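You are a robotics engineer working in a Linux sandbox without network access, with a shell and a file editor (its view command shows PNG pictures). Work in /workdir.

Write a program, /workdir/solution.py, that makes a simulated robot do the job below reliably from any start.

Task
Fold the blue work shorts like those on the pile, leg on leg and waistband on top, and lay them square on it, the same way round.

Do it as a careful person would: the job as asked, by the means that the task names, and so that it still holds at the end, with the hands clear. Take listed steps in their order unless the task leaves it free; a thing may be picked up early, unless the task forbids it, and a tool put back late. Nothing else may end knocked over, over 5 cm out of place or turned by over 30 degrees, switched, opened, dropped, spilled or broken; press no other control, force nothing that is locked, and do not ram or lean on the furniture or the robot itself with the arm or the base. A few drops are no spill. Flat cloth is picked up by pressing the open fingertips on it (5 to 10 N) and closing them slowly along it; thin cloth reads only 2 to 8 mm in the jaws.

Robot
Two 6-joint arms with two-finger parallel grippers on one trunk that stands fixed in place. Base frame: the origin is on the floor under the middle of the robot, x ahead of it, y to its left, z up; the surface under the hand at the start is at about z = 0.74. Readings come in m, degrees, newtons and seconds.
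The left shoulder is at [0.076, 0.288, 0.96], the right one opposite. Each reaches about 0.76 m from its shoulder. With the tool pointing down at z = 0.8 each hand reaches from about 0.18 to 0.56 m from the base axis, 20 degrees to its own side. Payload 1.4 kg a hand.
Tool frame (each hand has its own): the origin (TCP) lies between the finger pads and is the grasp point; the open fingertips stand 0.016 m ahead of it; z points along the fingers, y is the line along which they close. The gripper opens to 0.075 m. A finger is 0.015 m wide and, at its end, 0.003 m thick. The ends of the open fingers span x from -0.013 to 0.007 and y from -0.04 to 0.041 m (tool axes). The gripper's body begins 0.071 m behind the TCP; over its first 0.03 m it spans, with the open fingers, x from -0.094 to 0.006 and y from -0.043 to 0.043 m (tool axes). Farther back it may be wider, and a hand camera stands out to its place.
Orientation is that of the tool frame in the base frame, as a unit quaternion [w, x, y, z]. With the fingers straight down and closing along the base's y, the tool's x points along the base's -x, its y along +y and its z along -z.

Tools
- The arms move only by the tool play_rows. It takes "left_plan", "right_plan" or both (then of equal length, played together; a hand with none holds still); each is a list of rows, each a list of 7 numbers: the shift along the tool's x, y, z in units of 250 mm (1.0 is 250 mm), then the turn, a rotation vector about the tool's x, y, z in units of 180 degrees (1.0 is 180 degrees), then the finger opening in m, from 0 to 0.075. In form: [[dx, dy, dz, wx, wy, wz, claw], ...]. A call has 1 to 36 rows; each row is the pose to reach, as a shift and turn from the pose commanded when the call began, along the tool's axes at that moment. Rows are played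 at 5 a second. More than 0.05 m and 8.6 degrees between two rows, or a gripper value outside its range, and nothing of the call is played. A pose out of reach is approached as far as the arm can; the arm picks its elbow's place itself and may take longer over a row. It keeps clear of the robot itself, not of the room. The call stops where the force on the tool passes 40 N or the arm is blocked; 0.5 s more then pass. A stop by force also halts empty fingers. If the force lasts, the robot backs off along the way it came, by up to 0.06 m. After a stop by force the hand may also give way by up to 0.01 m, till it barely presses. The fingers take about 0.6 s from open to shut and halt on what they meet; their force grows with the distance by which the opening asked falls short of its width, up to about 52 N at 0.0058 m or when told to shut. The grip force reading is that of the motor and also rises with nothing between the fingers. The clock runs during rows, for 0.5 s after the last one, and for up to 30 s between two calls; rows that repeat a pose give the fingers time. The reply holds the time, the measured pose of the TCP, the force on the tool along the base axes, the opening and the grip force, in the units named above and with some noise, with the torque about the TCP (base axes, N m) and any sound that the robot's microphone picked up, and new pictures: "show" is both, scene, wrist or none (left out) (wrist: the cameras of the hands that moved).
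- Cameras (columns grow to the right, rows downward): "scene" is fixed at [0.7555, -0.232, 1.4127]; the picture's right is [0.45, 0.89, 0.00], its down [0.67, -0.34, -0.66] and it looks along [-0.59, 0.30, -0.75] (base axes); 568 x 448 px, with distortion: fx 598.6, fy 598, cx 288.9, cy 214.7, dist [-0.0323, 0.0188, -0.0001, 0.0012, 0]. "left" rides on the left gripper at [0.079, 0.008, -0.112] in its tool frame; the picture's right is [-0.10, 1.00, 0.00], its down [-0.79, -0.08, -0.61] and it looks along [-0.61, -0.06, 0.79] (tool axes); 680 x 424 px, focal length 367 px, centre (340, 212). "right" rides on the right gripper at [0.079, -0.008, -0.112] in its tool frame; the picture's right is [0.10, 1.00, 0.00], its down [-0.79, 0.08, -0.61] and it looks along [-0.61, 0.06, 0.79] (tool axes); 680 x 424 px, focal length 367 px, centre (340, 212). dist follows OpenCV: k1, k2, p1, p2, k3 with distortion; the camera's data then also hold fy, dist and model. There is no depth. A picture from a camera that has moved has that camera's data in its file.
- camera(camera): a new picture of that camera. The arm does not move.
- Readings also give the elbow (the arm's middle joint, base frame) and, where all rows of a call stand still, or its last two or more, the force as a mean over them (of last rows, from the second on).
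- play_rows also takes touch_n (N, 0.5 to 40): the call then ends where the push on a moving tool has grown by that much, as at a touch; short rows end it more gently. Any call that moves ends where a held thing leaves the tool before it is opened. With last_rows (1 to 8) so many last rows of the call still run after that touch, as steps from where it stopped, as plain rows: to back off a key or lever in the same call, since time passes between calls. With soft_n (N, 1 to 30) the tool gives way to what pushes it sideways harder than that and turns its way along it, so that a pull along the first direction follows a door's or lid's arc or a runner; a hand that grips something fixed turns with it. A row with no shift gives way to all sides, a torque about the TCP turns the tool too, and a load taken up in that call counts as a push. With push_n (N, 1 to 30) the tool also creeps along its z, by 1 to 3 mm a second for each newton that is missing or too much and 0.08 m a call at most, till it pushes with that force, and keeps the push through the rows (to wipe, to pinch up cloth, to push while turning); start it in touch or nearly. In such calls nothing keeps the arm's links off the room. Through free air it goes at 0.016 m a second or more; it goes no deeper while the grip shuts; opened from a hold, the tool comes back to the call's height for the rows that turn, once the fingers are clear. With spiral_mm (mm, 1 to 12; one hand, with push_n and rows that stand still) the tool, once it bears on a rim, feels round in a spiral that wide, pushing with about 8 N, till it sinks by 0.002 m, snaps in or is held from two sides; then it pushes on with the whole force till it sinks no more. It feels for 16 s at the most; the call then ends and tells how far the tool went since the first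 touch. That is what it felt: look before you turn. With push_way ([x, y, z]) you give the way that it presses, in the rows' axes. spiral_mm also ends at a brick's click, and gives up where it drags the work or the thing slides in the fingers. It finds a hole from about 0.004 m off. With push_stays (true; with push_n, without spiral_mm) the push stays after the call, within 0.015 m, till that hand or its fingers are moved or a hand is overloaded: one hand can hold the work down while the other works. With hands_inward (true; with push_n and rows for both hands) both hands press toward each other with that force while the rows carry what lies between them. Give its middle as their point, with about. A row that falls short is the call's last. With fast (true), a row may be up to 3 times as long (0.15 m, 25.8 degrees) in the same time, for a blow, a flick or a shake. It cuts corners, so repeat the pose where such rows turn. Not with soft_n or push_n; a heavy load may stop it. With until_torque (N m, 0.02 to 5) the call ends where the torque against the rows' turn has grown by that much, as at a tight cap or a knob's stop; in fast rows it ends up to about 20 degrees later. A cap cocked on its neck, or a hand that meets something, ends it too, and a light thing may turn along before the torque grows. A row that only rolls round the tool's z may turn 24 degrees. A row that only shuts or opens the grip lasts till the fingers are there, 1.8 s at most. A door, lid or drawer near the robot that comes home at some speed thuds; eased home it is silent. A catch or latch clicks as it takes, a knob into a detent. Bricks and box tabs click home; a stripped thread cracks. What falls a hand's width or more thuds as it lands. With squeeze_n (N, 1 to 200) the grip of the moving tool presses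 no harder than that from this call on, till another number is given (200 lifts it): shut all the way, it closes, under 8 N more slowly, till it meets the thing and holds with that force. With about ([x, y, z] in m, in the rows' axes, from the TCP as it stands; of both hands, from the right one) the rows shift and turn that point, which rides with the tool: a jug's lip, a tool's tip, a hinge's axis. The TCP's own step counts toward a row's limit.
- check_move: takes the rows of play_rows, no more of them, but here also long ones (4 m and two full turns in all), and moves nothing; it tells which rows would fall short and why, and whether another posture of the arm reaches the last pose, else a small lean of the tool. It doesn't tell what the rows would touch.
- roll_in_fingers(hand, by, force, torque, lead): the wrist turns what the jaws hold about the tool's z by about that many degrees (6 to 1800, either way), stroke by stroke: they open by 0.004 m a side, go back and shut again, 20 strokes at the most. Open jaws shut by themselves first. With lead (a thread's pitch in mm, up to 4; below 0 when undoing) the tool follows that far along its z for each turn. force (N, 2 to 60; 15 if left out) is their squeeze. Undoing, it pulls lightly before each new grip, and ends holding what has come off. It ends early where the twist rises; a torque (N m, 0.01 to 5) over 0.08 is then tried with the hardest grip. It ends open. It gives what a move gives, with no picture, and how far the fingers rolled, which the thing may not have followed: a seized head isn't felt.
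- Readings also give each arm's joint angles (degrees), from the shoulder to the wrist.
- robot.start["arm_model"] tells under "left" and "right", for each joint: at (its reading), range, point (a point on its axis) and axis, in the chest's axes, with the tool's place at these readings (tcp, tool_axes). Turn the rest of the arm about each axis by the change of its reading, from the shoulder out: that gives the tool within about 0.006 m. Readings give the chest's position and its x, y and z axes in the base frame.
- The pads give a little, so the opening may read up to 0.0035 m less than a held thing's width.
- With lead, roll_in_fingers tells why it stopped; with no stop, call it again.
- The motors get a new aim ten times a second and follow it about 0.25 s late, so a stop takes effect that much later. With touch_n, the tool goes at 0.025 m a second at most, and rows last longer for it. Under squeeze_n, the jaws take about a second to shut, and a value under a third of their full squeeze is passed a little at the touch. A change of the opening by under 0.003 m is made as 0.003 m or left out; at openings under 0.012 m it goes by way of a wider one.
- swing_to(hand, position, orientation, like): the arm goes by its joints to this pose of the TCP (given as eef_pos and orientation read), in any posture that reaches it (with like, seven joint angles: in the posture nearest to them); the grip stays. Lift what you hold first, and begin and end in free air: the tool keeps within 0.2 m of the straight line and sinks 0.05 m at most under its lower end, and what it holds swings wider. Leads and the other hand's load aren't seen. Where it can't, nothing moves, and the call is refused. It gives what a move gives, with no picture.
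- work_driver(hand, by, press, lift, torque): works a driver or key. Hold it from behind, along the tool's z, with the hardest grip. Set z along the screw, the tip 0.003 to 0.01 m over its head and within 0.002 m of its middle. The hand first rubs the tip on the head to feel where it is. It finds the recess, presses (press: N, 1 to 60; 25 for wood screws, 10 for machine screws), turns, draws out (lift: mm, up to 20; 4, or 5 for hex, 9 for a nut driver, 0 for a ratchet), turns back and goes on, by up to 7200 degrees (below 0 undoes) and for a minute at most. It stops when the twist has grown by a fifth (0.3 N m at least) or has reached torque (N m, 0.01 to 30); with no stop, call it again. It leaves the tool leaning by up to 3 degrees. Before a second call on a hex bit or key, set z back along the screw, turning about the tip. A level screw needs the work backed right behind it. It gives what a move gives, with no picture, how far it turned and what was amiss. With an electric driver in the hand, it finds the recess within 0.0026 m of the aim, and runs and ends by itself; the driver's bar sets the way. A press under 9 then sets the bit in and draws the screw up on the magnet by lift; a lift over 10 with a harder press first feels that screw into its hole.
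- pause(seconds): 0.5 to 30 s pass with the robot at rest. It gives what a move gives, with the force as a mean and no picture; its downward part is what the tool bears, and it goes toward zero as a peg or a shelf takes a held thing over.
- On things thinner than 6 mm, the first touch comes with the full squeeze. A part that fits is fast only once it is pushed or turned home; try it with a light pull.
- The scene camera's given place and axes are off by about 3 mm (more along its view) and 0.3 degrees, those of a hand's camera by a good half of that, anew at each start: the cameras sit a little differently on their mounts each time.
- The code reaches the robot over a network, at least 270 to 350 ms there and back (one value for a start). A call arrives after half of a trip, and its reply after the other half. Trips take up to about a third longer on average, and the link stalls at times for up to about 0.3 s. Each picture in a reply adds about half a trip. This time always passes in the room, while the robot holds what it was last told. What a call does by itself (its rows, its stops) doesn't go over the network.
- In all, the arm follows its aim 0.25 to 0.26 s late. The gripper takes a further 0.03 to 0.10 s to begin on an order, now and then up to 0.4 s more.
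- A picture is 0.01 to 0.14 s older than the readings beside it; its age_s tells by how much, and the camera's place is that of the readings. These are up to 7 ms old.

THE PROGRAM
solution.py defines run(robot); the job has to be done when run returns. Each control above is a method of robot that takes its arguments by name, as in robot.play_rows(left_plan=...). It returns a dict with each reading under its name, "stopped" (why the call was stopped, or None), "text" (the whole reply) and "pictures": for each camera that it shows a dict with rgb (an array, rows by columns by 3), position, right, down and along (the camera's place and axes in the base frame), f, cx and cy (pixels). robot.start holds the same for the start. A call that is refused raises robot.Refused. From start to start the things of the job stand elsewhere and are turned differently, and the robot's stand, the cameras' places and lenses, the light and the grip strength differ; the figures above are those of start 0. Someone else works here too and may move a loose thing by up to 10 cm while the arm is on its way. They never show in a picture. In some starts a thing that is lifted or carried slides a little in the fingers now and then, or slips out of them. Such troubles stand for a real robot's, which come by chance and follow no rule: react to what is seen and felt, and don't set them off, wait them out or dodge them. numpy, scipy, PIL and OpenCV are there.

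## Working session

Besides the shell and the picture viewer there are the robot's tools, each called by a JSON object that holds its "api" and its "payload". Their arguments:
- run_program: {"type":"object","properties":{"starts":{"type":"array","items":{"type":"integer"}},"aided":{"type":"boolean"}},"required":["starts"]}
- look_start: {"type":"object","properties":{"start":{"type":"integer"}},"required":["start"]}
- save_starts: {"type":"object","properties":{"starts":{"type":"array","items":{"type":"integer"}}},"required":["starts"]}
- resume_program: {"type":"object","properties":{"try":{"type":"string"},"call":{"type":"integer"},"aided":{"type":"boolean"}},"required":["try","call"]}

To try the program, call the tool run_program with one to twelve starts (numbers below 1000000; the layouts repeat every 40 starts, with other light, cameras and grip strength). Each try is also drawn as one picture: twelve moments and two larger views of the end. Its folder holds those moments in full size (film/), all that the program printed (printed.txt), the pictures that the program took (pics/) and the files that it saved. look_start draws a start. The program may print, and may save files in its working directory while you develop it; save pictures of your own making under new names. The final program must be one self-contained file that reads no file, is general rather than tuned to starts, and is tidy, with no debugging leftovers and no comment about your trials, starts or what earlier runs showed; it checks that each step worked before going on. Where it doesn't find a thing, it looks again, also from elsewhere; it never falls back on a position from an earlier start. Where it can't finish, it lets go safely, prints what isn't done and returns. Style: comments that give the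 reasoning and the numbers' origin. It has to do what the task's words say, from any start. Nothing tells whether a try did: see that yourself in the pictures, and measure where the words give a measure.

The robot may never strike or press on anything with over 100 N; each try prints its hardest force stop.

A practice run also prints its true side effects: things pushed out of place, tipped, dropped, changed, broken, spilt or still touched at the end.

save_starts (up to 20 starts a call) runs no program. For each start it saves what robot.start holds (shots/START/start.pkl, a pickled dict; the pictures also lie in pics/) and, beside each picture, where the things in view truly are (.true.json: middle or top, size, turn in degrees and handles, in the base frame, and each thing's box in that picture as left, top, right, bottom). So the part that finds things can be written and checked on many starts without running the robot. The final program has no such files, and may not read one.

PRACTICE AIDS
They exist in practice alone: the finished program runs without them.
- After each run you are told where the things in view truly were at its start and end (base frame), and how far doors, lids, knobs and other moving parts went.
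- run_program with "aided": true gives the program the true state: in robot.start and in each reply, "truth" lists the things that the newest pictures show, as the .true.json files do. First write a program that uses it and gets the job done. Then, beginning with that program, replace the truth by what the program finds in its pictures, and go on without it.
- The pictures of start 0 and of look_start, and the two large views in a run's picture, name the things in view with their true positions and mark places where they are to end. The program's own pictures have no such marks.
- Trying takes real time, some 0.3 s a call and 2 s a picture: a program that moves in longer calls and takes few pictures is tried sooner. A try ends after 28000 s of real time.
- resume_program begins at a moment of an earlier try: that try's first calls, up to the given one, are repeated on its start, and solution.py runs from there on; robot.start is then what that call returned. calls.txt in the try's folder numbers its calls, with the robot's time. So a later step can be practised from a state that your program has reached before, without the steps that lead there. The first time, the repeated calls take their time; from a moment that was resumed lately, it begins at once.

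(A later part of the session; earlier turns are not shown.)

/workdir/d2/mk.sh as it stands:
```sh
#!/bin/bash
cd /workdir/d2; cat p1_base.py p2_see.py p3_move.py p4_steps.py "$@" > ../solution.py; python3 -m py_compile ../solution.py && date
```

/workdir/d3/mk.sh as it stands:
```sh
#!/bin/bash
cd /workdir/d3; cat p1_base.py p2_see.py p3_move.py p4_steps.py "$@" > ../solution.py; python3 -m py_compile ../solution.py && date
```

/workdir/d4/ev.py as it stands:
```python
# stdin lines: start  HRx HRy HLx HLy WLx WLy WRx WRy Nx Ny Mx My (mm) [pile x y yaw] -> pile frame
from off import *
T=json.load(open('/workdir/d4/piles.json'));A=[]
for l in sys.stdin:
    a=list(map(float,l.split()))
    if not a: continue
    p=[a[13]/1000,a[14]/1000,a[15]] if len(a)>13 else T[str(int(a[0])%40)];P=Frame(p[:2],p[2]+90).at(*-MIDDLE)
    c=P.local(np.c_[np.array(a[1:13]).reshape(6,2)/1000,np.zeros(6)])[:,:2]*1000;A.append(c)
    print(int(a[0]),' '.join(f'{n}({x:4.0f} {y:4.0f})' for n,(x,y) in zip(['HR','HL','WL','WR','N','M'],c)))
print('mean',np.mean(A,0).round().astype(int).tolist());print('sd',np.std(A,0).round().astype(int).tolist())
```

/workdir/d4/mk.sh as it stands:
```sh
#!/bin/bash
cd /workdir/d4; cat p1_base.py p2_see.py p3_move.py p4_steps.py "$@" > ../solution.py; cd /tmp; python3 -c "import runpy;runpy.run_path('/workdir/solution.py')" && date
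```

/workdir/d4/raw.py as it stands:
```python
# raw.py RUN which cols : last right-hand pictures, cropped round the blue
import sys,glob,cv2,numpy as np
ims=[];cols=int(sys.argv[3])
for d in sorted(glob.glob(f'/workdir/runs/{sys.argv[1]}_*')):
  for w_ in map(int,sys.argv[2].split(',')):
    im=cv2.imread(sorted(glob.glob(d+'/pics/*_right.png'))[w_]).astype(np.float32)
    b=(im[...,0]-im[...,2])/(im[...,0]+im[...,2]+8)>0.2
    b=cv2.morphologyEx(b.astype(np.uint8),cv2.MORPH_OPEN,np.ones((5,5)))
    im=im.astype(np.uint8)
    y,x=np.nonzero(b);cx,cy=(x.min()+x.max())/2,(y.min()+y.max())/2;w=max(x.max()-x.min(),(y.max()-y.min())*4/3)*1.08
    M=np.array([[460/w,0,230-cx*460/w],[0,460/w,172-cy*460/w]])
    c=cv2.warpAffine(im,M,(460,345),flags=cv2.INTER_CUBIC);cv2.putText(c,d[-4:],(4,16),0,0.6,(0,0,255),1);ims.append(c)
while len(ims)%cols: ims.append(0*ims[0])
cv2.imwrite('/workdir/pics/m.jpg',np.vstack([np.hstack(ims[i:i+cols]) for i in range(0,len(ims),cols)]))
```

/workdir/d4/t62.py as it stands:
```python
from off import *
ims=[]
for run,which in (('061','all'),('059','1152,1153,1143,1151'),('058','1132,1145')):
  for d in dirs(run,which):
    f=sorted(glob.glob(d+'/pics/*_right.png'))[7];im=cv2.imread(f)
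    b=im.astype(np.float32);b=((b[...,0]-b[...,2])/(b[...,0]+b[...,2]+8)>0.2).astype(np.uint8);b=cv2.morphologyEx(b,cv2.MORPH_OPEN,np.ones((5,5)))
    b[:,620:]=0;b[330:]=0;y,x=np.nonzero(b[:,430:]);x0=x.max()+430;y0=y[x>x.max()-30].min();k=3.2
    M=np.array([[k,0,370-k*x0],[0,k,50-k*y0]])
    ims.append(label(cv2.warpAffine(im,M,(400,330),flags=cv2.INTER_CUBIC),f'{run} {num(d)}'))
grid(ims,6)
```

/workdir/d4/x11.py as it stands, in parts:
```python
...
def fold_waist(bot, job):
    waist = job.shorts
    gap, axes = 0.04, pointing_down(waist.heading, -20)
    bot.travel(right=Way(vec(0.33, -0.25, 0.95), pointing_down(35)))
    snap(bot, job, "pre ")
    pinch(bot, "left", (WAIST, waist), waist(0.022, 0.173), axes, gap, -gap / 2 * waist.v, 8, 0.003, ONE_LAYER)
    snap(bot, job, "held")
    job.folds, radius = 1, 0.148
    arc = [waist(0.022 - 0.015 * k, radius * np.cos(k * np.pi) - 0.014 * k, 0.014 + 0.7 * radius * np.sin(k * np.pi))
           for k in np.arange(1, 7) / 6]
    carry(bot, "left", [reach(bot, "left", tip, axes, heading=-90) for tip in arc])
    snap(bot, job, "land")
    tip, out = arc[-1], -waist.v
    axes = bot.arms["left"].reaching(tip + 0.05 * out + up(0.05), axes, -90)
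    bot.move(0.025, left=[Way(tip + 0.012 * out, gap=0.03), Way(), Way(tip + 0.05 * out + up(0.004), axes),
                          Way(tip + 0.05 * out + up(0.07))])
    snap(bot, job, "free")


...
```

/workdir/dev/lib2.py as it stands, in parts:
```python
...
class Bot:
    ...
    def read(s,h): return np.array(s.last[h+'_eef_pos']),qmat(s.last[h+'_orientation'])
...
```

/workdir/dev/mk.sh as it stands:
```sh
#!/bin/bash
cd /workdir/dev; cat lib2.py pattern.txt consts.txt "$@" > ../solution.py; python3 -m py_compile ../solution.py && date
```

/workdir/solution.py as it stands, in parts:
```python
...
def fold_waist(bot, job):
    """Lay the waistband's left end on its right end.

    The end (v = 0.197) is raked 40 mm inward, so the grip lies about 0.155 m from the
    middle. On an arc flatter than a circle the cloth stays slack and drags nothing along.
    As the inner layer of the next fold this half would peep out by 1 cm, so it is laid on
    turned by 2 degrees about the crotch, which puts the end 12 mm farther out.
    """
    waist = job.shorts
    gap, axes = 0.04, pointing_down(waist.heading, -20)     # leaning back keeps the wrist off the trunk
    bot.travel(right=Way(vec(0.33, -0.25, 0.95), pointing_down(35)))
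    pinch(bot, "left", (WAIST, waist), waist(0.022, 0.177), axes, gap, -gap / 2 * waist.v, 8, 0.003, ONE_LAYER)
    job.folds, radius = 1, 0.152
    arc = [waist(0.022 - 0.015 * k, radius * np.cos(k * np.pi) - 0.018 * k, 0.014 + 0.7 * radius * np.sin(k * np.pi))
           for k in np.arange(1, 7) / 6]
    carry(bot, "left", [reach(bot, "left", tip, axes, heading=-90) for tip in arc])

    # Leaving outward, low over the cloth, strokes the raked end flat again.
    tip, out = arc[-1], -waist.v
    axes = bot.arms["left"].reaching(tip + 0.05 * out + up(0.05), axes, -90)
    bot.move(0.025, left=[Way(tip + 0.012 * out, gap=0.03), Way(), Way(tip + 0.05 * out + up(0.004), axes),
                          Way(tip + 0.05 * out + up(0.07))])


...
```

View /workdir/pics/m.jpg

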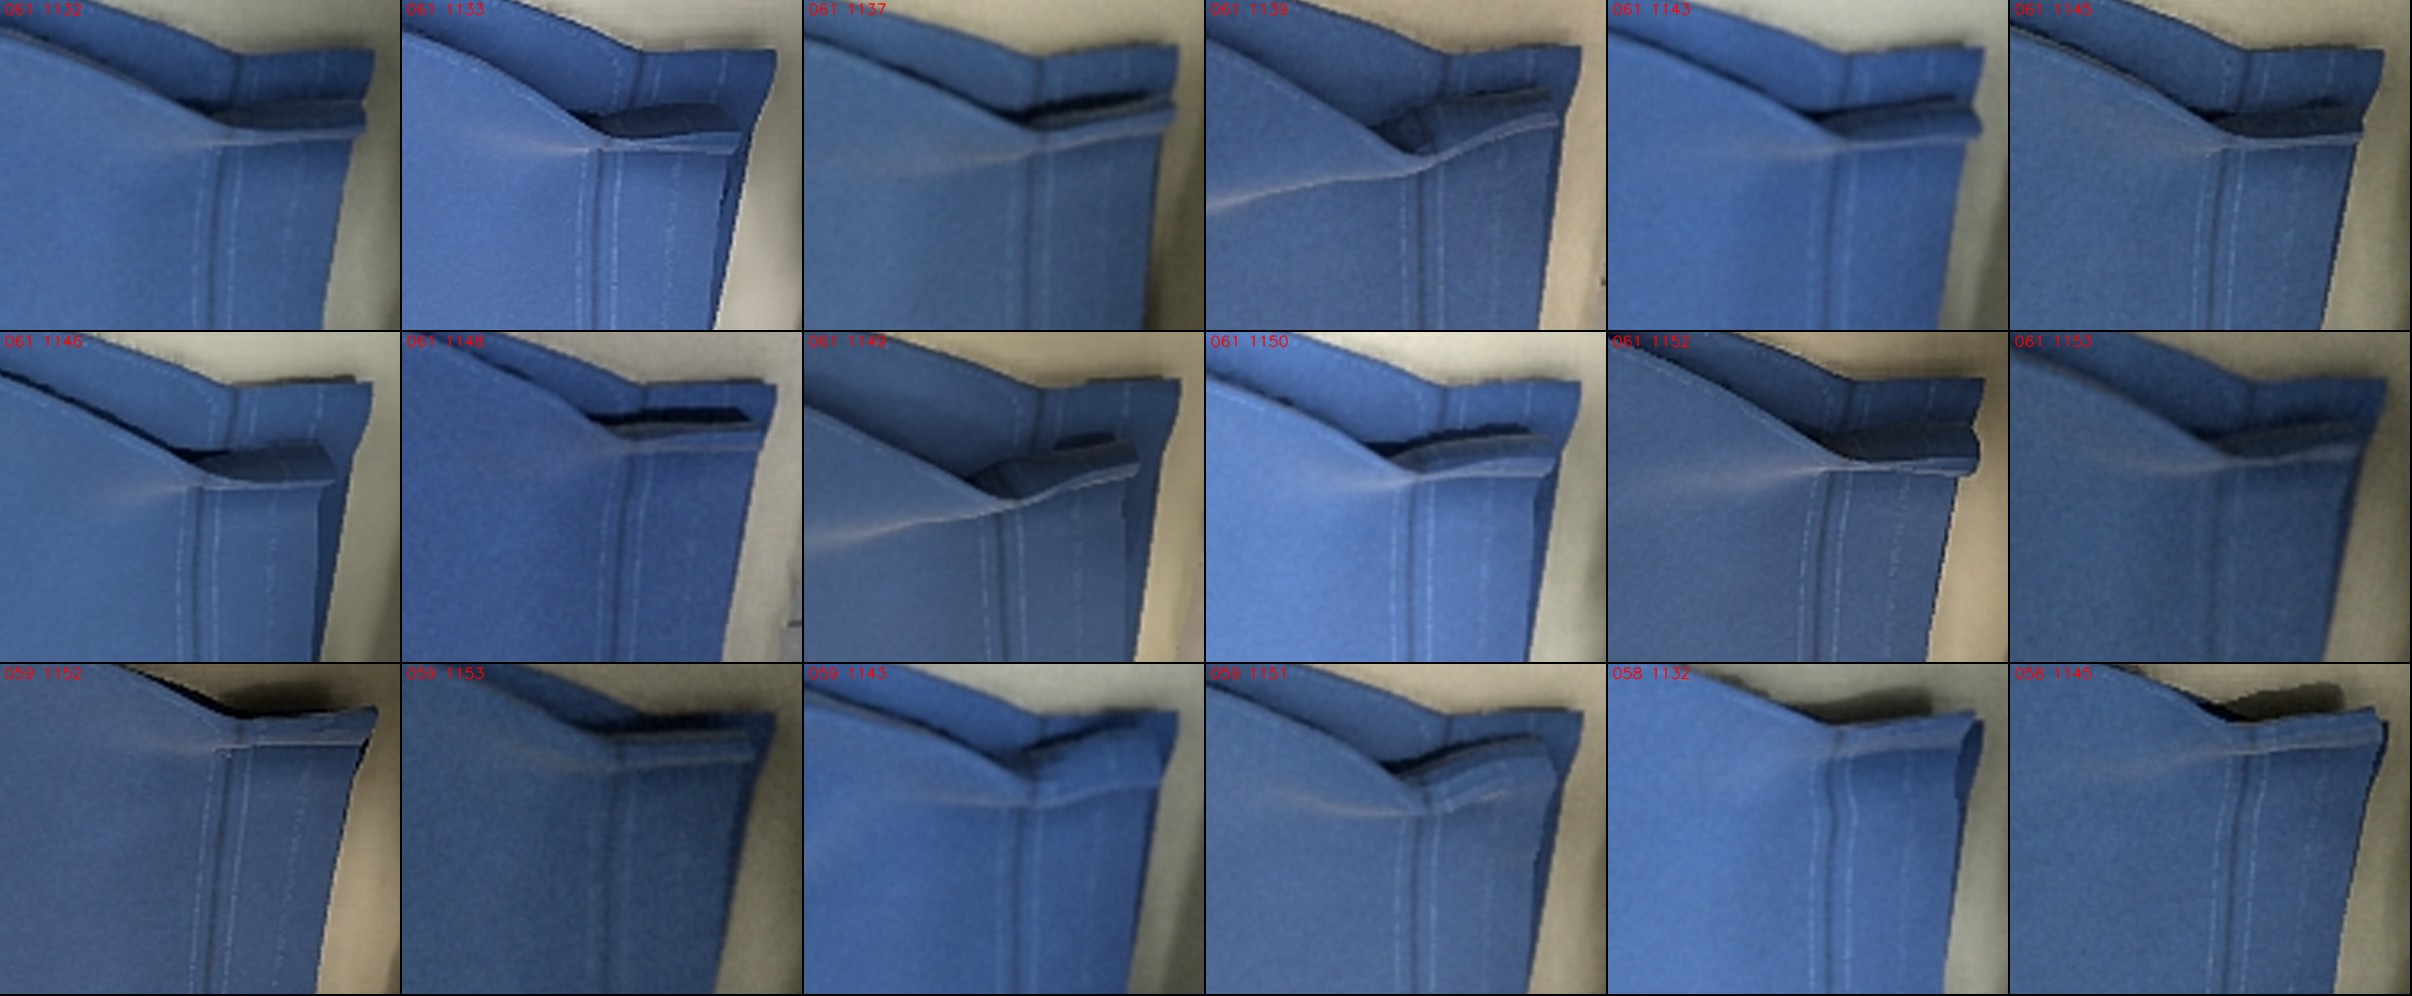

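```bash
cd /workdir/d4; python3 - <<'E'
s=open('x11.py').read()
s=s.replace("waist(0.022, 0.173)","waist(0.022, 0.181)").replace("1, 0.148","1, 0.156").replace("- 0.014 * k","- 0.03 * k")
open('x12.py','w').write(s)
E
./mk.sh x12.py
```

```text
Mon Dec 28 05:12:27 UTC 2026
```

{"api": "run_program", "payload": {"starts": [1148,1149,1137,1145,1152,1132,1133,1143], "aided": true}}

```text
start 1148: the program ran to its end; ended at 77 s after 27 calls; force stops 0; side effects: none; picture: runs/062_start1148/film.png
truly, at the start (base frame, m): blue work shorts middle [0.476, -0.05, 0.743], its own corners (two of the hem, then the upper outer ends) [[0.735, -0.35, 0.746], [0.691, 0.283, 0.746], [0.221, 0.131, 0.747], [0.249, -0.261, 0.751]], the middle of its top edge [0.235, -0.067, 0.742], 100% lying open; folded blue shorts middle [0.436, -0.575, 0.764], turned -91.0 degrees; folded blue shorts middle [0.416, -0.574, 0.748], turned -94.0 degrees
truly, at the end (base frame, m): blue work shorts middle [0.446, 0.041, 0.745], its own corners (two of the hem, then the upper outer ends) [[0.686, -0.125, 0.743], [0.68, -0.074, 0.77], [0.225, -0.033, 0.761], [0.209, -0.027, 0.748]], the middle of its top edge [0.199, 0.157, 0.757], 50% lying open
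pre  WL [  4.9 192.3   5. ] WR [   3.9 -201.5   10. ] HL-HR [ -4.3 640.6  -2. ] gap 0.0
held WL [  7.2 166.1  35. ] WR [  -8.6 -193.7   10. ] HL-HR [ -4.3 640.6  -2. ] gap 3.9
land WL [  -3.4 -173.9   17. ] WR [  -9.9 -197.6    8. ] HL-HR [-281.  561.   -1.] gap 3.9
free WL [   3.6 -206.5   28. ] WR [  -7.3 -204.8    8. ] HL-HR [-287.2  557.4   -2. ] gap 30.0
leg  WL [  11.3 -211.    21. ] WR [  -4.3 -204.     8. ] HL-HR [-2.7 51.3 27. ] gap 0.0

start 1149: the program ran to its end; ended at 74 s after 27 calls; force stops 0; side effects: none; picture: runs/062_start1149/film.png
truly, at the start (base frame, m): blue work shorts middle [0.476, -0.05, 0.743], its own corners (two of the hem, then the upper outer ends) [[0.735, -0.35, 0.746], [0.691, 0.283, 0.746], [0.221, 0.131, 0.747], [0.249, -0.261, 0.751]], the middle of its top edge [0.235, -0.067, 0.742], 100% lying open; folded blue shorts middle [0.417, -0.55, 0.764], turned -81.0 degrees; folded blue shorts middle [0.4, -0.549, 0.748], turned -84.0 degrees
truly, at the end (base frame, m): blue work shorts middle [0.441, 0.039, 0.745], its own corners (two of the hem, then the upper outer ends) [[0.672, -0.139, 0.743], [0.671, -0.092, 0.77], [0.217, -0.016, 0.761], [0.206, -0.028, 0.748]], the middle of its top edge [0.199, 0.165, 0.748], 51% lying open
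pre  WL [  6.1 192.3   5. ] WR [   4.4 -201.8   10. ] HL-HR [ 24.9 645.1  -2. ] gap 0.0
held WL [  6.8 164.1  38. ] WR [  -7.9 -192.8   10. ] HL-HR [ 24.9 645.1  -1. ] gap 3.4
land WL [  -4.4 -174.1   18. ] WR [  -9.4 -198.7    9. ] HL-HR [-242.8  572.4    0. ] gap 3.4
free WL [  -1.5 -187.3   22. ] WR [  -7.7 -201.9    8. ] HL-HR [-244.9  571.5   -1. ] gap 30.3
leg  WL [   1.6 -186.6   21. ] WR [ -10.3 -197.7    8. ] HL-HR [ 2.8 46.9 27. ] gap 0.0

start 1137: the program ran to its end; ended at 78 s after 27 calls; force stops 0; side effects: none; picture: runs/062_start1137/film.png
truly, at the start (base frame, m): blue work shorts middle [0.426, 0.0, 0.743], its own corners (two of the hem, then the upper outer ends) [[0.685, -0.3, 0.746], [0.641, 0.333, 0.746], [0.171, 0.181, 0.747], [0.199, -0.211, 0.751]], the middle of its top edge [0.185, -0.017, 0.742], 100% lying open; folded blue shorts middle [0.381, -0.518, 0.764], turned -84.0 degrees; folded blue shorts middle [0.363, -0.518, 0.748], turned -86.0 degrees
truly, at the end (base frame, m): blue work shorts middle [0.437, 0.034, 0.745], its own corners (two of the hem, then the upper outer ends) [[0.681, -0.121, 0.743], [0.687, -0.074, 0.766], [0.216, -0.054, 0.753], [0.204, -0.039, 0.748]], the middle of its top edge [0.185, 0.136, 0.759], 51% lying open; folded blue shorts middle [0.381, -0.518, 0.764], turned -84.0 degrees; folded blue shorts middle [0.363, -0.518, 0.748], turned -86.0 degrees
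pre  WL [  5.6 196.1   5. ] WR [   1.3 -198.4   10. ] HL-HR [ 33.7 617.7  -2. ] gap 0.0
held WL [  4.5 165.   37. ] WR [  -7.3 -193.6    9. ] HL-HR [ 17.6 627.4  -2. ] gap 3.8
land WL [ -10.4 -174.2   20. ] WR [  -8.6 -196.5    8. ] HL-HR [-268.2  563.5   -1. ] gap 3.8
free WL [   5.5 -217.    22. ] WR [  -6.2 -202.7    7. ] HL-HR [-281.2  553.8   -1. ] gap 29.8
leg  WL [   5.4 -218.    13. ] WR [  -5.1 -201.8    8. ] HL-HR [10.7 46.2 23. ] gap 0.0

start 1145: the program ran to its end; ended at 74 s after 28 calls; force stops 0; side effects: none; picture: runs/062_start1145/film.png
truly, at the start (base frame, m): blue work shorts middle [0.426, 0.0, 0.743], its own corners (two of the hem, then the upper outer ends) [[0.685, -0.3, 0.746], [0.641, 0.333, 0.746], [0.171, 0.181, 0.747], [0.199, -0.211, 0.751]], the middle of its top edge [0.185, -0.017, 0.742], 100% lying open
truly, at the end (base frame, m): blue work shorts middle [0.442, 0.038, 0.745], its own corners (two of the hem, then the upper outer ends) [[0.681, -0.13, 0.743], [0.68, -0.083, 0.77], [0.219, -0.034, 0.762], [0.201, -0.024, 0.748]], the middle of its top edge [0.196, 0.157, 0.758], 51% lying open; folded blue shorts middle [0.454, -0.515, 0.764], turned -112.0 degrees; folded blue shorts middle [0.449, -0.497, 0.748], turned -114.0 degrees
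pre  WL [  3.8 195.    5. ] WR [   4.  -198.4   10. ] HL-HR [ -6.2 637.9  -2. ] gap 0.0
held WL [  6.5 167.8  37. ] WR [  -6.7 -191.9   10. ] HL-HR [ -5.2 637.9  -2. ] gap 6.1
land WL [  -2.8 -172.1   19. ] WR [  -7.8 -194.9    7. ] HL-HR [-285.4  552.4   -1. ] gap 6.1
free WL [   5.7 -205.5   27. ] WR [  -6. -198.    7.] HL-HR [-286.4  551.5   -1. ] gap 30.3
leg  WL [  12.6 -207.8   22. ] WR [  -4.9 -197.     8. ] HL-HR [ 1.1 47.  27. ] gap 0.0

start 1152: the program ran to its end; ended at 72 s after 27 calls; force stops 0; side effects: none; picture: runs/062_start1152/film.png
truly, at the start (base frame, m): blue work shorts middle [0.426, 0.1, 0.743], its own corners (two of the hem, then the upper outer ends) [[0.685, -0.2, 0.746], [0.641, 0.433, 0.746], [0.171, 0.281, 0.747], [0.199, -0.111, 0.751]], the middle of its top edge [0.185, 0.083, 0.742], 100% lying open; folded blue shorts middle [0.403, -0.397, 0.764], turned -91.0 degrees; folded blue shorts middle [0.383, -0.397, 0.748], turned -94.0 degrees
truly, at the end (base frame, m): blue work shorts middle [0.444, 0.03, 0.745], its own corners (two of the hem, then the upper outer ends) [[0.683, -0.135, 0.743], [0.682, -0.092, 0.775], [0.215, -0.046, 0.756], [0.206, -0.027, 0.747]], the middle of its top edge [0.199, 0.146, 0.761], 51% lying open; folded blue shorts middle [0.403, -0.397, 0.764], turned -91.0 degrees; folded blue shorts middle [0.383, -0.397, 0.748], turned -94.0 degrees
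pre  WL [  4.7 196.2   5. ] WR [   3.6 -197.5   10. ] HL-HR [ 20.6 629.9  -3. ] gap 0.0
held WL [  6.1 170.   37. ] WR [  -4.1 -192.    10. ] HL-HR [  5.1 639.9  -2. ] gap 6.2
land WL [  -8.1 -175.7   22. ] WR [  -4.3 -196.     8. ] HL-HR [-271.7  552.7   -1. ] gap 6.4
free WL [   2.6 -213.5   24. ] WR [  -3.4 -198.1    6. ] HL-HR [-277.9  549.    -2. ] gap 30.2
leg  WL [  11.2 -220.    16. ] WR [   3.4 -200.5    7. ] HL-HR [ 1.6 43.  32. ] gap 0.0

start 1132: the program ran to its end; ended at 77 s after 27 calls; force stops 0; side effects: none; picture: runs/062_start1132/film.png
truly, at the start (base frame, m): blue work shorts middle [0.426, 0.05, 0.743], its own corners (two of the hem, then the upper outer ends) [[0.685, -0.25, 0.746], [0.641, 0.383, 0.746], [0.171, 0.231, 0.747], [0.199, -0.161, 0.751]], the middle of its top edge [0.185, 0.033, 0.742], 100% lying open
truly, at the end (base frame, m): blue work shorts middle [0.44, 0.036, 0.745], its own corners (two of the hem, then the upper outer ends) [[0.686, -0.121, 0.743], [0.68, -0.072, 0.768], [0.213, -0.046, 0.763], [0.204, -0.033, 0.747]], the middle of its top edge [0.19, 0.145, 0.758], 51% lying open; folded blue shorts middle [0.393, -0.484, 0.764], turned -71.0 degrees; folded blue shorts middle [0.37, -0.479, 0.748], turned -74.0 degrees
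pre  WL [  2.4 195.6   5. ] WR [   3.5 -197.9   10. ] HL-HR [ 17.2 627.9  -2. ] gap 0.0
held WL [  4.6 162.3  33. ] WR [  -5.  -192.2   10. ] HL-HR [  5.8 634.9  -2. ] gap 6.9
land WL [  -9.8 -177.7   16. ] WR [  -6.6 -198.1    8. ] HL-HR [-272.4  551.6   -1. ] gap 6.9
free WL [  -0.4 -208.6   29. ] WR [  -6.8 -201.1    6. ] HL-HR [-276.8  547.9   -2. ] gap 30.0
leg  WL [   3.1 -214.    23. ] WR [  -4.7 -200.2    7. ] HL-HR [-1.8 49.3 25. ] gap 0.0

start 1133: the program ran to its end; ended at 74 s after 28 calls; force stops 0; side effects: none; picture: runs/062_start1133/film.png
truly, at the start (base frame, m): blue work shorts middle [0.426, 0.0, 0.743], its own corners (two of the hem, then the upper outer ends) [[0.685, -0.3, 0.746], [0.641, 0.333, 0.746], [0.171, 0.181, 0.747], [0.199, -0.211, 0.751]], the middle of its top edge [0.185, -0.017, 0.742], 100% lying open; folded blue shorts middle [0.4, -0.506, 0.764], turned -89.0 degrees; folded blue shorts middle [0.38, -0.509, 0.748], turned -92.0 degrees
truly, at the end (base frame, m): blue work shorts middle [0.445, 0.035, 0.745], its own corners (two of the hem, then the upper outer ends) [[0.687, -0.127, 0.743], [0.687, -0.087, 0.774], [0.221, -0.046, 0.755], [0.207, -0.026, 0.747]], the middle of its top edge [0.198, 0.145, 0.762], 51% lying open; folded blue shorts middle [0.4, -0.506, 0.764], turned -89.0 degrees; folded blue shorts middle [0.38, -0.509, 0.748], turned -92.0 degrees
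pre  WL [  2.8 195.8   5. ] WR [   3.2 -197.1   10. ] HL-HR [ -2.3 641.5  -2. ] gap 0.0
held WL [  6.9 166.5  35. ] WR [  -7.3 -189.4   10. ] HL-HR [ -4.2 642.6  -2. ] gap 4.8
land WL [  -4.3 -174.5   16. ] WR [  -8.5 -192.3    5. ] HL-HR [-286.7  551.8   -1. ] gap 5.0
free WL [   3.3 -212.1   22. ] WR [  -6.6 -194.4    7. ] HL-HR [-288.9  549.9   -1. ] gap 29.8
leg  WL [   8.1 -215.4   15. ] WR [  -4.6 -194.6    7. ] HL-HR [ 2.6 39.9 31. ] gap 0.0

start 1143: the program ran to its end; ended at 72 s after 27 calls; force stops 0; side effects: none; picture: runs/062_start1143/film.png
truly, at the start (base frame, m): blue work shorts middle [0.426, 0.0, 0.743], its own corners (two of the hem, then the upper outer ends) [[0.685, -0.3, 0.746], [0.641, 0.333, 0.746], [0.171, 0.181, 0.747], [0.199, -0.211, 0.751]], the middle of its top edge [0.185, -0.017, 0.742], 100% lying open
truly, at the end (base frame, m): blue work shorts middle [0.439, 0.046, 0.746], its own corners (two of the hem, then the upper outer ends) [[0.677, -0.127, 0.743], [0.681, -0.08, 0.76], [0.212, -0.01, 0.767], [0.203, -0.025, 0.748]], the middle of its top edge [0.194, 0.168, 0.747], 51% lying open; folded blue shorts middle [0.407, -0.531, 0.764], turned -90.0 degrees; folded blue shorts middle [0.387, -0.532, 0.748], turned -93.0 degrees
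pre  WL [  6.7 194.6   5. ] WR [   4.5 -198.    10. ] HL-HR [  0.3 638.2  -2. ] gap 0.0
held WL [  6.  167.6  40. ] WR [  -5.2 -192.4   10. ] HL-HR [  0.3 638.2  -2. ] gap 6.5
land WL [  -7.1 -174.3   18. ] WR [  -7.4 -196.3    8. ] HL-HR [-260.2  556.1    0. ] gap 6.7
free WL [  -5.4 -179.4   23. ] WR [  -6.6 -199.4    8. ] HL-HR [-260.2  556.1   -1. ] gap 29.7
leg  WL [   4.3 -184.    27. ] WR [  -5.6 -198.4    8. ] HL-HR [ 6.9 46.7 17. ] gap 0.0
```

```bash
cd /workdir/d4; cp old12/solution_056.py ../solution.py; sed -i "s/('061','all'),('059','1152,1153,1143,1151'),('058','1132,1145')/('062','all'),('059','1152,1143,1148,1150')/" t62.py; python3 t62.py
```

```text
(no output)
```

View /workdir/pics/m.jpg

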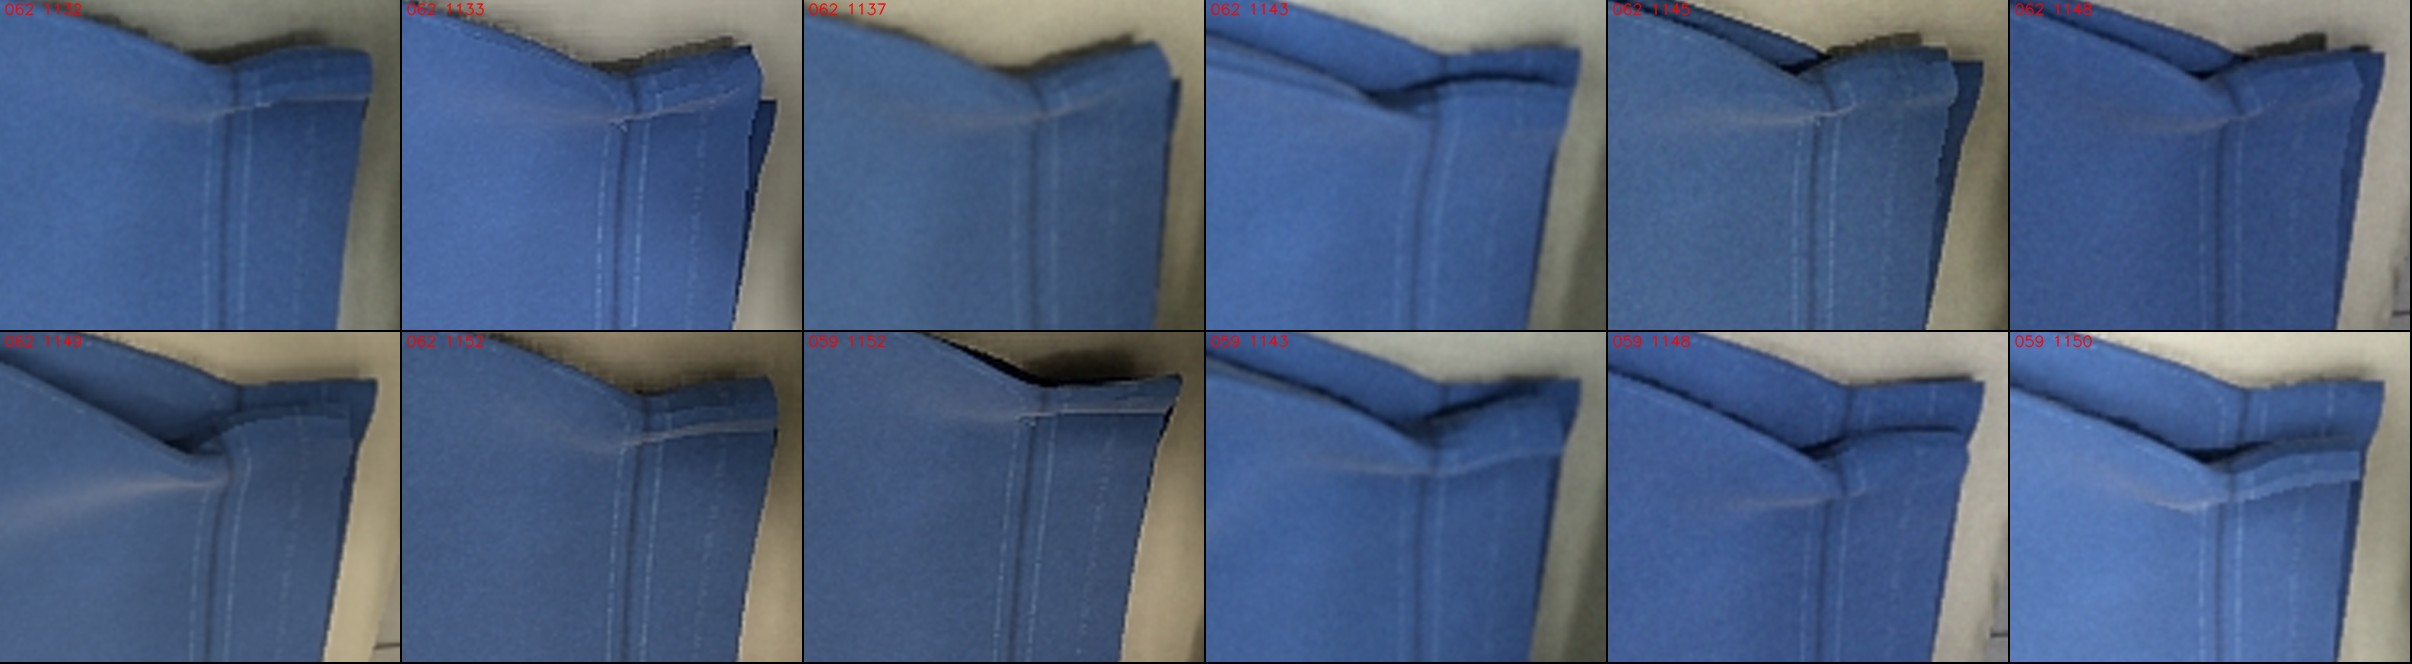

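```bash
cd /workdir/d4; python3 - <<'E'
s=open('old12/solution_056.py').read()
a='''    The end (v = 0.197) is raked 40 mm inward, so the grip lies about 0.155 m from the
    middle. On an arc flatter than a circle the cloth stays slack and drags nothing along.
'''
b='''    The outer finger stands on the end (v = 0.197), 4 mm in, and rakes it 40 mm inward, so the
    grip lies about 0.15 m from the middle; an end raked off the table can hook on the finger.
    On an arc flatter than a circle the cloth stays slack and drags nothing along.
'''
for x,y in ((a,b),("waist(0.022, 0.177)","waist(0.022, 0.173)"),("1, 0.152","1, 0.148"),("- 0.018 * k","- 0.017 * k")):
    assert s.count(x)==1,x; s=s.replace(x,y)
open('old12/solution_063.py','w').write(s);open('../solution.py','w').write(s)
E
diff old12/solution_056.py ../solution.py; cd /tmp; python3 -c "import runpy;runpy.run_path('/workdir/solution.py')"
```

```text
814,815c814,816
<     The end (v = 0.197) is raked 40 mm inward, so the grip lies about 0.155 m from the
<     middle. On an arc flatter than a circle the cloth stays slack and drags nothing along.
---
>     The outer finger stands on the end (v = 0.197), 4 mm in, and rakes it 40 mm inward, so the
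>     grip lies about 0.15 m from the middle; an end raked off the table can hook on the finger.
>     On an arc flatter than a circle the cloth stays slack and drags nothing along.
822,824c823,825
<     pinch(bot, "left", (WAIST, waist), waist(0.022, 0.177), axes, gap, -gap / 2 * waist.v, 8, 0.003, ONE_LAYER)
<     job.folds, radius = 1, 0.152
<     arc = [waist(0.022 - 0.015 * k, radius * np.cos(k * np.pi) - 0.018 * k, 0.014 + 0.7 * radius * np.sin(k * np.pi))
---
>     pinch(bot, "left", (WAIST, waist), waist(0.022, 0.173), axes, gap, -gap / 2 * waist.v, 8, 0.003, ONE_LAYER)
>     job.folds, radius = 1, 0.148
>     arc = [waist(0.022 - 0.015 * k, radius * np.cos(k * np.pi) - 0.017 * k, 0.014 + 0.7 * radius * np.sin(k * np.pi))
```

{"api": "run_program", "payload": {"starts": [1156,1157,1158,1159,1160,1161,1162,1163,1164,1165,1166,1167]}}

```text
start 1156: the program ran to its end; ended at 241 s after 69 calls; force stops 0; side effects: none; picture: runs/063_start1156/film.png
truly, at the start (base frame, m): blue work shorts middle [0.476, -0.1, 0.743], its own corners (two of the hem, then the upper outer ends) [[0.735, -0.4, 0.746], [0.691, 0.233, 0.746], [0.221, 0.081, 0.747], [0.249, -0.311, 0.751]], the middle of its top edge [0.235, -0.117, 0.742], 100% lying open; folded blue shorts middle [0.447, -0.63, 0.764], turned -79.0 degrees
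truly, at the end (base frame, m): blue work shorts middle [0.436, -0.61, 0.782], its own corners (two of the hem, then the upper outer ends) [[0.552, -0.766, 0.771], [0.545, -0.757, 0.797], [0.589, -0.622, 0.775], [0.58, -0.638, 0.79]], the middle of its top edge [0.548, -0.458, 0.798], 30% lying open; folded blue shorts middle [0.447, -0.63, 0.764], turned -79.0 degrees; folded blue shorts middle [0.43, -0.628, 0.748], turned -82.0 degrees
The shorts are folded and lie square on the pile.

start 1157: the program ran to its end; ended at 221 s after 69 calls; force stops 0; side effects: none; picture: runs/063_start1157/film.png
truly, at the start (base frame, m): blue work shorts middle [0.426, 0.1, 0.743], its own corners (two of the hem, then the upper outer ends) [[0.685, -0.2, 0.746], [0.641, 0.433, 0.746], [0.171, 0.281, 0.747], [0.199, -0.111, 0.751]], the middle of its top edge [0.185, 0.083, 0.742], 100% lying open; folded blue shorts middle [0.448, -0.428, 0.764], turned -94.0 degrees; folded blue shorts middle [0.428, -0.424, 0.748], turned -96.0 degrees
truly, at the end (base frame, m): blue work shorts middle [0.425, -0.411, 0.781], its own corners (two of the hem, then the upper outer ends) [[0.493, -0.592, 0.775], [0.488, -0.586, 0.794], [0.577, -0.455, 0.777], [0.567, -0.468, 0.786]], the middle of its top edge [0.572, -0.281, 0.797], 30% lying open; folded blue shorts middle [0.448, -0.428, 0.764], turned -94.0 degrees; folded blue shorts middle [0.428, -0.424, 0.748], turned -96.0 degrees
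The shorts are folded and lie square on the pile.

start 1158: the program ran to its end; ended at 224 s after 67 calls; force stops 0; side effects: none; picture: runs/063_start1158/film.png
truly, at the start (base frame, m): blue work shorts middle [0.426, 0.05, 0.743], its own corners (two of the hem, then the upper outer ends) [[0.685, -0.25, 0.746], [0.641, 0.383, 0.746], [0.171, 0.231, 0.747], [0.199, -0.161, 0.751]], the middle of its top edge [0.185, 0.033, 0.742], 100% lying open
truly, at the end (base frame, m): blue work shorts middle [0.371, -0.472, 0.782], its own corners (two of the hem, then the upper outer ends) [[0.508, -0.606, 0.772], [0.502, -0.603, 0.795], [0.525, -0.458, 0.776], [0.521, -0.474, 0.791]], the middle of its top edge [0.456, -0.301, 0.795], 30% lying open; folded blue shorts middle [0.391, -0.483, 0.764], turned -72.0 degrees; folded blue shorts middle [0.369, -0.478, 0.748], turned -74.0 degrees
The shorts are folded and lie square on the pile.

start 1159: the program ran to its end; ended at 224 s after 69 calls; force stops 0; side effects: none; picture: runs/063_start1159/film.png
truly, at the start (base frame, m): blue work shorts middle [0.476, 0.1, 0.743], its own corners (two of the hem, then the upper outer ends) [[0.735, -0.2, 0.746], [0.691, 0.433, 0.746], [0.221, 0.281, 0.747], [0.249, -0.111, 0.751]], the middle of its top edge [0.235, 0.083, 0.742], 100% lying open; folded blue shorts middle [0.434, -0.422, 0.764], turned -80.0 degrees; folded blue shorts middle [0.416, -0.421, 0.748], turned -83.0 degrees
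truly, at the end (base frame, m): blue work shorts middle [0.415, -0.403, 0.782], its own corners (two of the hem, then the upper outer ends) [[0.526, -0.56, 0.775], [0.515, -0.561, 0.789], [0.576, -0.412, 0.773], [0.564, -0.434, 0.783]], the middle of its top edge [0.532, -0.252, 0.799], 31% lying open; folded blue shorts middle [0.434, -0.422, 0.764], turned -80.0 degrees; folded blue shorts middle [0.416, -0.421, 0.748], turned -83.0 degrees
The shorts are folded and lie square on the pile.

start 1160: the program ran to its end; ended at 218 s after 67 calls; force stops 0; side effects: none; picture: runs/063_start1160/film.png
truly, at the start (base frame, m): blue work shorts middle [0.476, -0.05, 0.743], its own corners (two of the hem, then the upper outer ends) [[0.735, -0.35, 0.746], [0.691, 0.283, 0.746], [0.221, 0.131, 0.747], [0.249, -0.261, 0.751]], the middle of its top edge [0.235, -0.067, 0.742], 100% lying open
truly, at the end (base frame, m): blue work shorts middle [0.43, -0.541, 0.782], its own corners (two of the hem, then the upper outer ends) [[0.478, -0.73, 0.773], [0.479, -0.723, 0.792], [0.565, -0.61, 0.774], [0.557, -0.615, 0.799]], the middle of its top edge [0.591, -0.435, 0.795], 30% lying open; folded blue shorts middle [0.446, -0.565, 0.764], turned -101.0 degrees; folded blue shorts middle [0.431, -0.554, 0.748], turned -104.0 degrees
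The shorts are folded and lie square on the pile.

start 1161: the program ran to its end; ended at 227 s after 69 calls; force stops 0; side effects: none; picture: runs/063_start1161/film.png
truly, at the start (base frame, m): blue work shorts middle [0.426, 0.1, 0.743], its own corners (two of the hem, then the upper outer ends) [[0.685, -0.2, 0.746], [0.641, 0.433, 0.746], [0.171, 0.281, 0.747], [0.199, -0.111, 0.751]], the middle of its top edge [0.185, 0.083, 0.742], 100% lying open; folded blue shorts middle [0.381, -0.431, 0.764], turned -101.0 degrees; folded blue shorts middle [0.366, -0.42, 0.748], turned -104.0 degrees
truly, at the end (base frame, m): blue work shorts middle [0.368, -0.407, 0.781], its own corners (two of the hem, then the upper outer ends) [[0.421, -0.594, 0.773], [0.421, -0.583, 0.795], [0.51, -0.469, 0.777], [0.495, -0.485, 0.787]], the middle of its top edge [0.526, -0.303, 0.796], 30% lying open; folded blue shorts middle [0.381, -0.431, 0.764], turned -101.0 degrees; folded blue shorts middle [0.366, -0.42, 0.748], turned -104.0 degrees
The shorts are folded and lie square on the pile.

start 1162: the program ran to its end; ended at 221 s after 67 calls; force stops 0; side effects: none; picture: runs/063_start1162/film.png
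truly, at the start (base frame, m): blue work shorts middle [0.426, 0.0, 0.743], its own corners (two of the hem, then the upper outer ends) [[0.685, -0.3, 0.746], [0.641, 0.333, 0.746], [0.171, 0.181, 0.747], [0.199, -0.211, 0.751]], the middle of its top edge [0.185, -0.017, 0.742], 100% lying open
truly, at the end (base frame, m): blue work shorts middle [0.359, -0.506, 0.781], its own corners (two of the hem, then the upper outer ends) [[0.436, -0.682, 0.773], [0.434, -0.674, 0.794], [0.504, -0.555, 0.774], [0.496, -0.566, 0.792]], the middle of its top edge [0.503, -0.38, 0.793], 30% lying open; folded blue shorts middle [0.376, -0.523, 0.764], turned -94.0 degrees; folded blue shorts middle [0.356, -0.518, 0.748], turned -97.0 degrees
The shorts are folded and lie square on the pile.

start 1163: the program ran to its end; ended at 234 s after 70 calls; force stops 0; side effects: none; picture: runs/063_start1163/film.png
truly, at the start (base frame, m): blue work shorts middle [0.426, -0.1, 0.743], its own corners (two of the hem, then the upper outer ends) [[0.685, -0.4, 0.746], [0.641, 0.233, 0.746], [0.171, 0.081, 0.747], [0.199, -0.311, 0.751]], the middle of its top edge [0.185, -0.117, 0.742], 100% lying open; folded blue shorts middle [0.398, -0.614, 0.764], turned -81.0 degrees; folded blue shorts middle [0.381, -0.613, 0.748], turned -84.0 degrees
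truly, at the end (base frame, m): blue work shorts middle [0.382, -0.597, 0.782], its own corners (two of the hem, then the upper outer ends) [[0.494, -0.753, 0.773], [0.49, -0.746, 0.793], [0.534, -0.606, 0.778], [0.524, -0.633, 0.794]], the middle of its top edge [0.498, -0.451, 0.799], 30% lying open; folded blue shorts middle [0.398, -0.614, 0.764], turned -81.0 degrees; folded blue shorts middle [0.381, -0.613, 0.748], turned -84.0 degrees
The shorts are folded and lie square on the pile.

start 1164: the program ran to its end; ended at 225 s after 67 calls; force stops 0; side effects: none; picture: runs/063_start1164/film.png
truly, at the start (base frame, m): blue work shorts middle [0.426, 0.0, 0.743], its own corners (two of the hem, then the upper outer ends) [[0.685, -0.3, 0.746], [0.641, 0.333, 0.746], [0.171, 0.181, 0.747], [0.199, -0.211, 0.751]], the middle of its top edge [0.185, -0.017, 0.742], 100% lying open; folded blue shorts middle [0.372, -0.513, 0.764], turned -93.0 degrees; folded blue shorts middle [0.351, -0.509, 0.748], turned -96.0 degrees
truly, at the end (base frame, m): blue work shorts middle [0.363, -0.501, 0.782], its own corners (two of the hem, then the upper outer ends) [[0.443, -0.673, 0.766], [0.439, -0.668, 0.792], [0.509, -0.547, 0.775], [0.499, -0.559, 0.799]], the middle of its top edge [0.506, -0.378, 0.796], 30% lying open; folded blue shorts middle [0.372, -0.513, 0.764], turned -93.0 degrees; folded blue shorts middle [0.351, -0.509, 0.748], turned -96.0 degrees
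The shorts are folded and lie square on the pile.

start 1165: the program ran to its end; ended at 223 s after 67 calls; force stops 0; side effects: none; picture: runs/063_start1165/film.png
truly, at the start (base frame, m): blue work shorts middle [0.426, -0.05, 0.743], its own corners (two of the hem, then the upper outer ends) [[0.685, -0.35, 0.746], [0.641, 0.283, 0.746], [0.171, 0.131, 0.747], [0.199, -0.261, 0.751]], the middle of its top edge [0.185, -0.067, 0.742], 100% lying open; folded blue shorts middle [0.382, -0.572, 0.764], turned -75.0 degrees; folded blue shorts middle [0.363, -0.568, 0.748], turned -77.0 degrees
truly, at the end (base frame, m): blue work shorts middle [0.361, -0.555, 0.782], its own corners (two of the hem, then the upper outer ends) [[0.49, -0.7, 0.773], [0.484, -0.689, 0.797], [0.515, -0.547, 0.773], [0.511, -0.56, 0.796]], the middle of its top edge [0.455, -0.386, 0.796], 30% lying open; folded blue shorts middle [0.382, -0.572, 0.764], turned -75.0 degrees; folded blue shorts middle [0.363, -0.568, 0.748], turned -77.0 degrees
The shorts are folded and lie square on the pile.

start 1166: the program ran to its end; ended at 222 s after 67 calls; force stops 0; side effects: none; picture: runs/063_start1166/film.png
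truly, at the start (base frame, m): blue work shorts middle [0.426, 0.0, 0.743], its own corners (two of the hem, then the upper outer ends) [[0.685, -0.3, 0.746], [0.641, 0.333, 0.746], [0.171, 0.181, 0.747], [0.199, -0.211, 0.751]], the middle of its top edge [0.185, -0.017, 0.742], 100% lying open; folded blue shorts middle [0.388, -0.521, 0.764], turned -95.0 degrees; folded blue shorts middle [0.369, -0.514, 0.748], turned -98.0 degrees
truly, at the end (base frame, m): blue work shorts middle [0.377, -0.495, 0.781], its own corners (two of the hem, then the upper outer ends) [[0.44, -0.677, 0.773], [0.437, -0.664, 0.796], [0.533, -0.535, 0.774], [0.523, -0.555, 0.781]], the middle of its top edge [0.525, -0.367, 0.797], 31% lying open; folded blue shorts middle [0.369, -0.514, 0.748], turned -98.0 degrees
The shorts are folded and lie square on the pile.

start 1167: the program ran to its end; ended at 233 s after 71 calls; force stops 0; side effects: none; picture: runs/063_start1167/film.png
truly, at the start (base frame, m): blue work shorts middle [0.426, 0.0, 0.743], its own corners (two of the hem, then the upper outer ends) [[0.685, -0.3, 0.746], [0.641, 0.333, 0.746], [0.171, 0.181, 0.747], [0.199, -0.211, 0.751]], the middle of its top edge [0.185, -0.017, 0.742], 100% lying open; folded blue shorts middle [0.412, -0.501, 0.764], turned -89.0 degrees; folded blue shorts middle [0.392, -0.504, 0.748], turned -91.0 degrees
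truly, at the end (base frame, m): blue work shorts middle [0.393, -0.485, 0.782], its own corners (two of the hem, then the upper outer ends) [[0.481, -0.656, 0.774], [0.477, -0.657, 0.791], [0.542, -0.519, 0.775], [0.535, -0.527, 0.795]], the middle of its top edge [0.527, -0.345, 0.793], 30% lying open; folded blue shorts middle [0.412, -0.501, 0.764], turned -89.0 degrees; folded blue shorts middle [0.392, -0.504, 0.748], turned -91.0 degrees
The shorts are folded and lie square on the pile.
```

```bash
cd /workdir/d4; python3 ev.py <<'E'
1156 552 -766 545 -757 589 -622 580 -638 548 -458 436 -610 447 -630 -79
1157 493 -592 488 -586 577 -455 567 -468 572 -281 425 -411 448 -428 -94
1158 508 -606 502 -603 525 -458 521 -474 456 -301 371 -472 391 -483 -72
1159 526 -560 515 -561 576 -412 564 -434 532 -252 415 -403 434 -422 -80
1160 478 -730 479 -723 565 -610 557 -615 591 -435 430 -541 446 -565 -101
1161 421 -594 421 -583 510 -469 495 -485 526 -303 368 -407 381 -431 -101
1162 436 -682 434 -674 504 -555 496 -566 503 -380 359 -506 376 -523 -94
1163 494 -753 490 -746 534 -606 524 -633 498 -451 382 -597 398 -614 -81
1164 443 -673 439 -668 509 -547 499 -559 506 -378 363 -501 372 -513 -93
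1165 490 -700 484 -689 515 -547 511 -560 455 -386 361 -555 382 -572 -75
1166 440 -677 437 -664 533 -535 523 -555 525 -367 377 -495 388 -521 -95
1167 481 -656 477 -657 542 -519 535 -527 527 -345 393 -485 412 -501 -89
E
python3 raw.py 063 -2,-1 6
```

```text
1156 HR( 208 -305) HL( 203 -294) WL( 272 -170) WR( 260 -184) N( 263   -1) M( 124 -129)
1157 HR( 187 -311) HL( 182 -306) WL( 262 -169) WR( 253 -183) N( 244    4) M( 107 -136)
1158 HR( 204 -304) HL( 199 -299) WL( 266 -169) WR( 257 -183) N( 249    2) M( 115 -134)
1159 HR( 198 -303) HL( 187 -302) WL( 273 -166) WR( 257 -185) N( 257   -1) M( 116 -129)
1160 HR( 194 -307) HL( 194 -300) WL( 256 -172) WR( 250 -179) N( 249    4) M( 111 -130)
1161 HR( 201 -303) HL( 199 -293) WL( 265 -164) WR( 253 -182) N( 249    2) M( 114 -130)
1162 HR( 202 -305) HL( 199 -298) WL( 261 -174) WR( 254 -186) N( 248    1) M( 113 -135)
1163 HR( 204 -303) HL( 201 -296) WL( 267 -164) WR( 252 -189) N( 255   -6) M( 118 -132)
1164 HR( 210 -307) HL( 206 -302) WL( 270 -178) WR( 260 -190) N( 258   -9) M( 121 -139)
1165 HR( 202 -303) HL( 199 -290) WL( 266 -161) WR( 259 -173) N( 250   10) M( 115 -129)
1166 HR( 196 -302) HL( 192 -289) WL( 277 -152) WR( 268 -173) N( 254   14) M( 118 -126)
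1167 HR( 197 -307) HL( 193 -308) WL( 261 -171) WR( 254 -179) N( 249    3) M( 112 -135)
mean [[200, -305], [196, -298], [266, -168], [256, -182], [252, 2], [115, -132]]
sd [[6, 3], [7, 6], [6, 6], [5, 5], [5, 6], [4, 4]]
```

View /workdir/pics/m.jpg

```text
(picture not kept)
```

```bash
cd /workdir; cmp solution.py runs/063_start1167/solution.py && echo "same file as in the last run"; grep -nE "pickle|open\(|truth|snap|LOG" solution.py; sed -n 809,834p solution.py
```

```text
same file as in the last run


def fold_waist(bot, job):
    """Lay the waistband's left end on its right end.

    The outer finger stands on the end (v = 0.197), 4 mm in, and rakes it 40 mm inward, so the
    grip lies about 0.15 m from the middle; an end raked off the table can hook on the finger.
    On an arc flatter than a circle the cloth stays slack and drags nothing along.
    As the inner layer of the next fold this half would peep out by 1 cm, so it is laid on
    turned by 2 degrees about the crotch, which puts the end 12 mm farther out.
    """
    waist = job.shorts
    gap, axes = 0.04, pointing_down(waist.heading, -20)     # leaning back keeps the wrist off the trunk
    bot.travel(right=Way(vec(0.33, -0.25, 0.95), pointing_down(35)))
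    pinch(bot, "left", (WAIST, waist), waist(0.022, 0.173), axes, gap, -gap / 2 * waist.v, 8, 0.003, ONE_LAYER)
    job.folds, radius = 1, 0.148
    arc = [waist(0.022 - 0.015 * k, radius * np.cos(k * np.pi) - 0.017 * k, 0.014 + 0.7 * radius * np.sin(k * np.pi))
           for k in np.arange(1, 7) / 6]
    carry(bot, "left", [reach(bot, "left", tip, axes, heading=-90) for tip in arc])

    # Leaving outward, low over the cloth, strokes the raked end flat again.
    tip, out = arc[-1], -waist.v
    axes = bot.arms["left"].reaching(tip + 0.05 * out + up(0.05), axes, -90)
    bot.move(0.025, left=[Way(tip + 0.012 * out, gap=0.03), Way(), Way(tip + 0.05 * out + up(0.004), axes),
                          Way(tip + 0.05 * out + up(0.07))])
```

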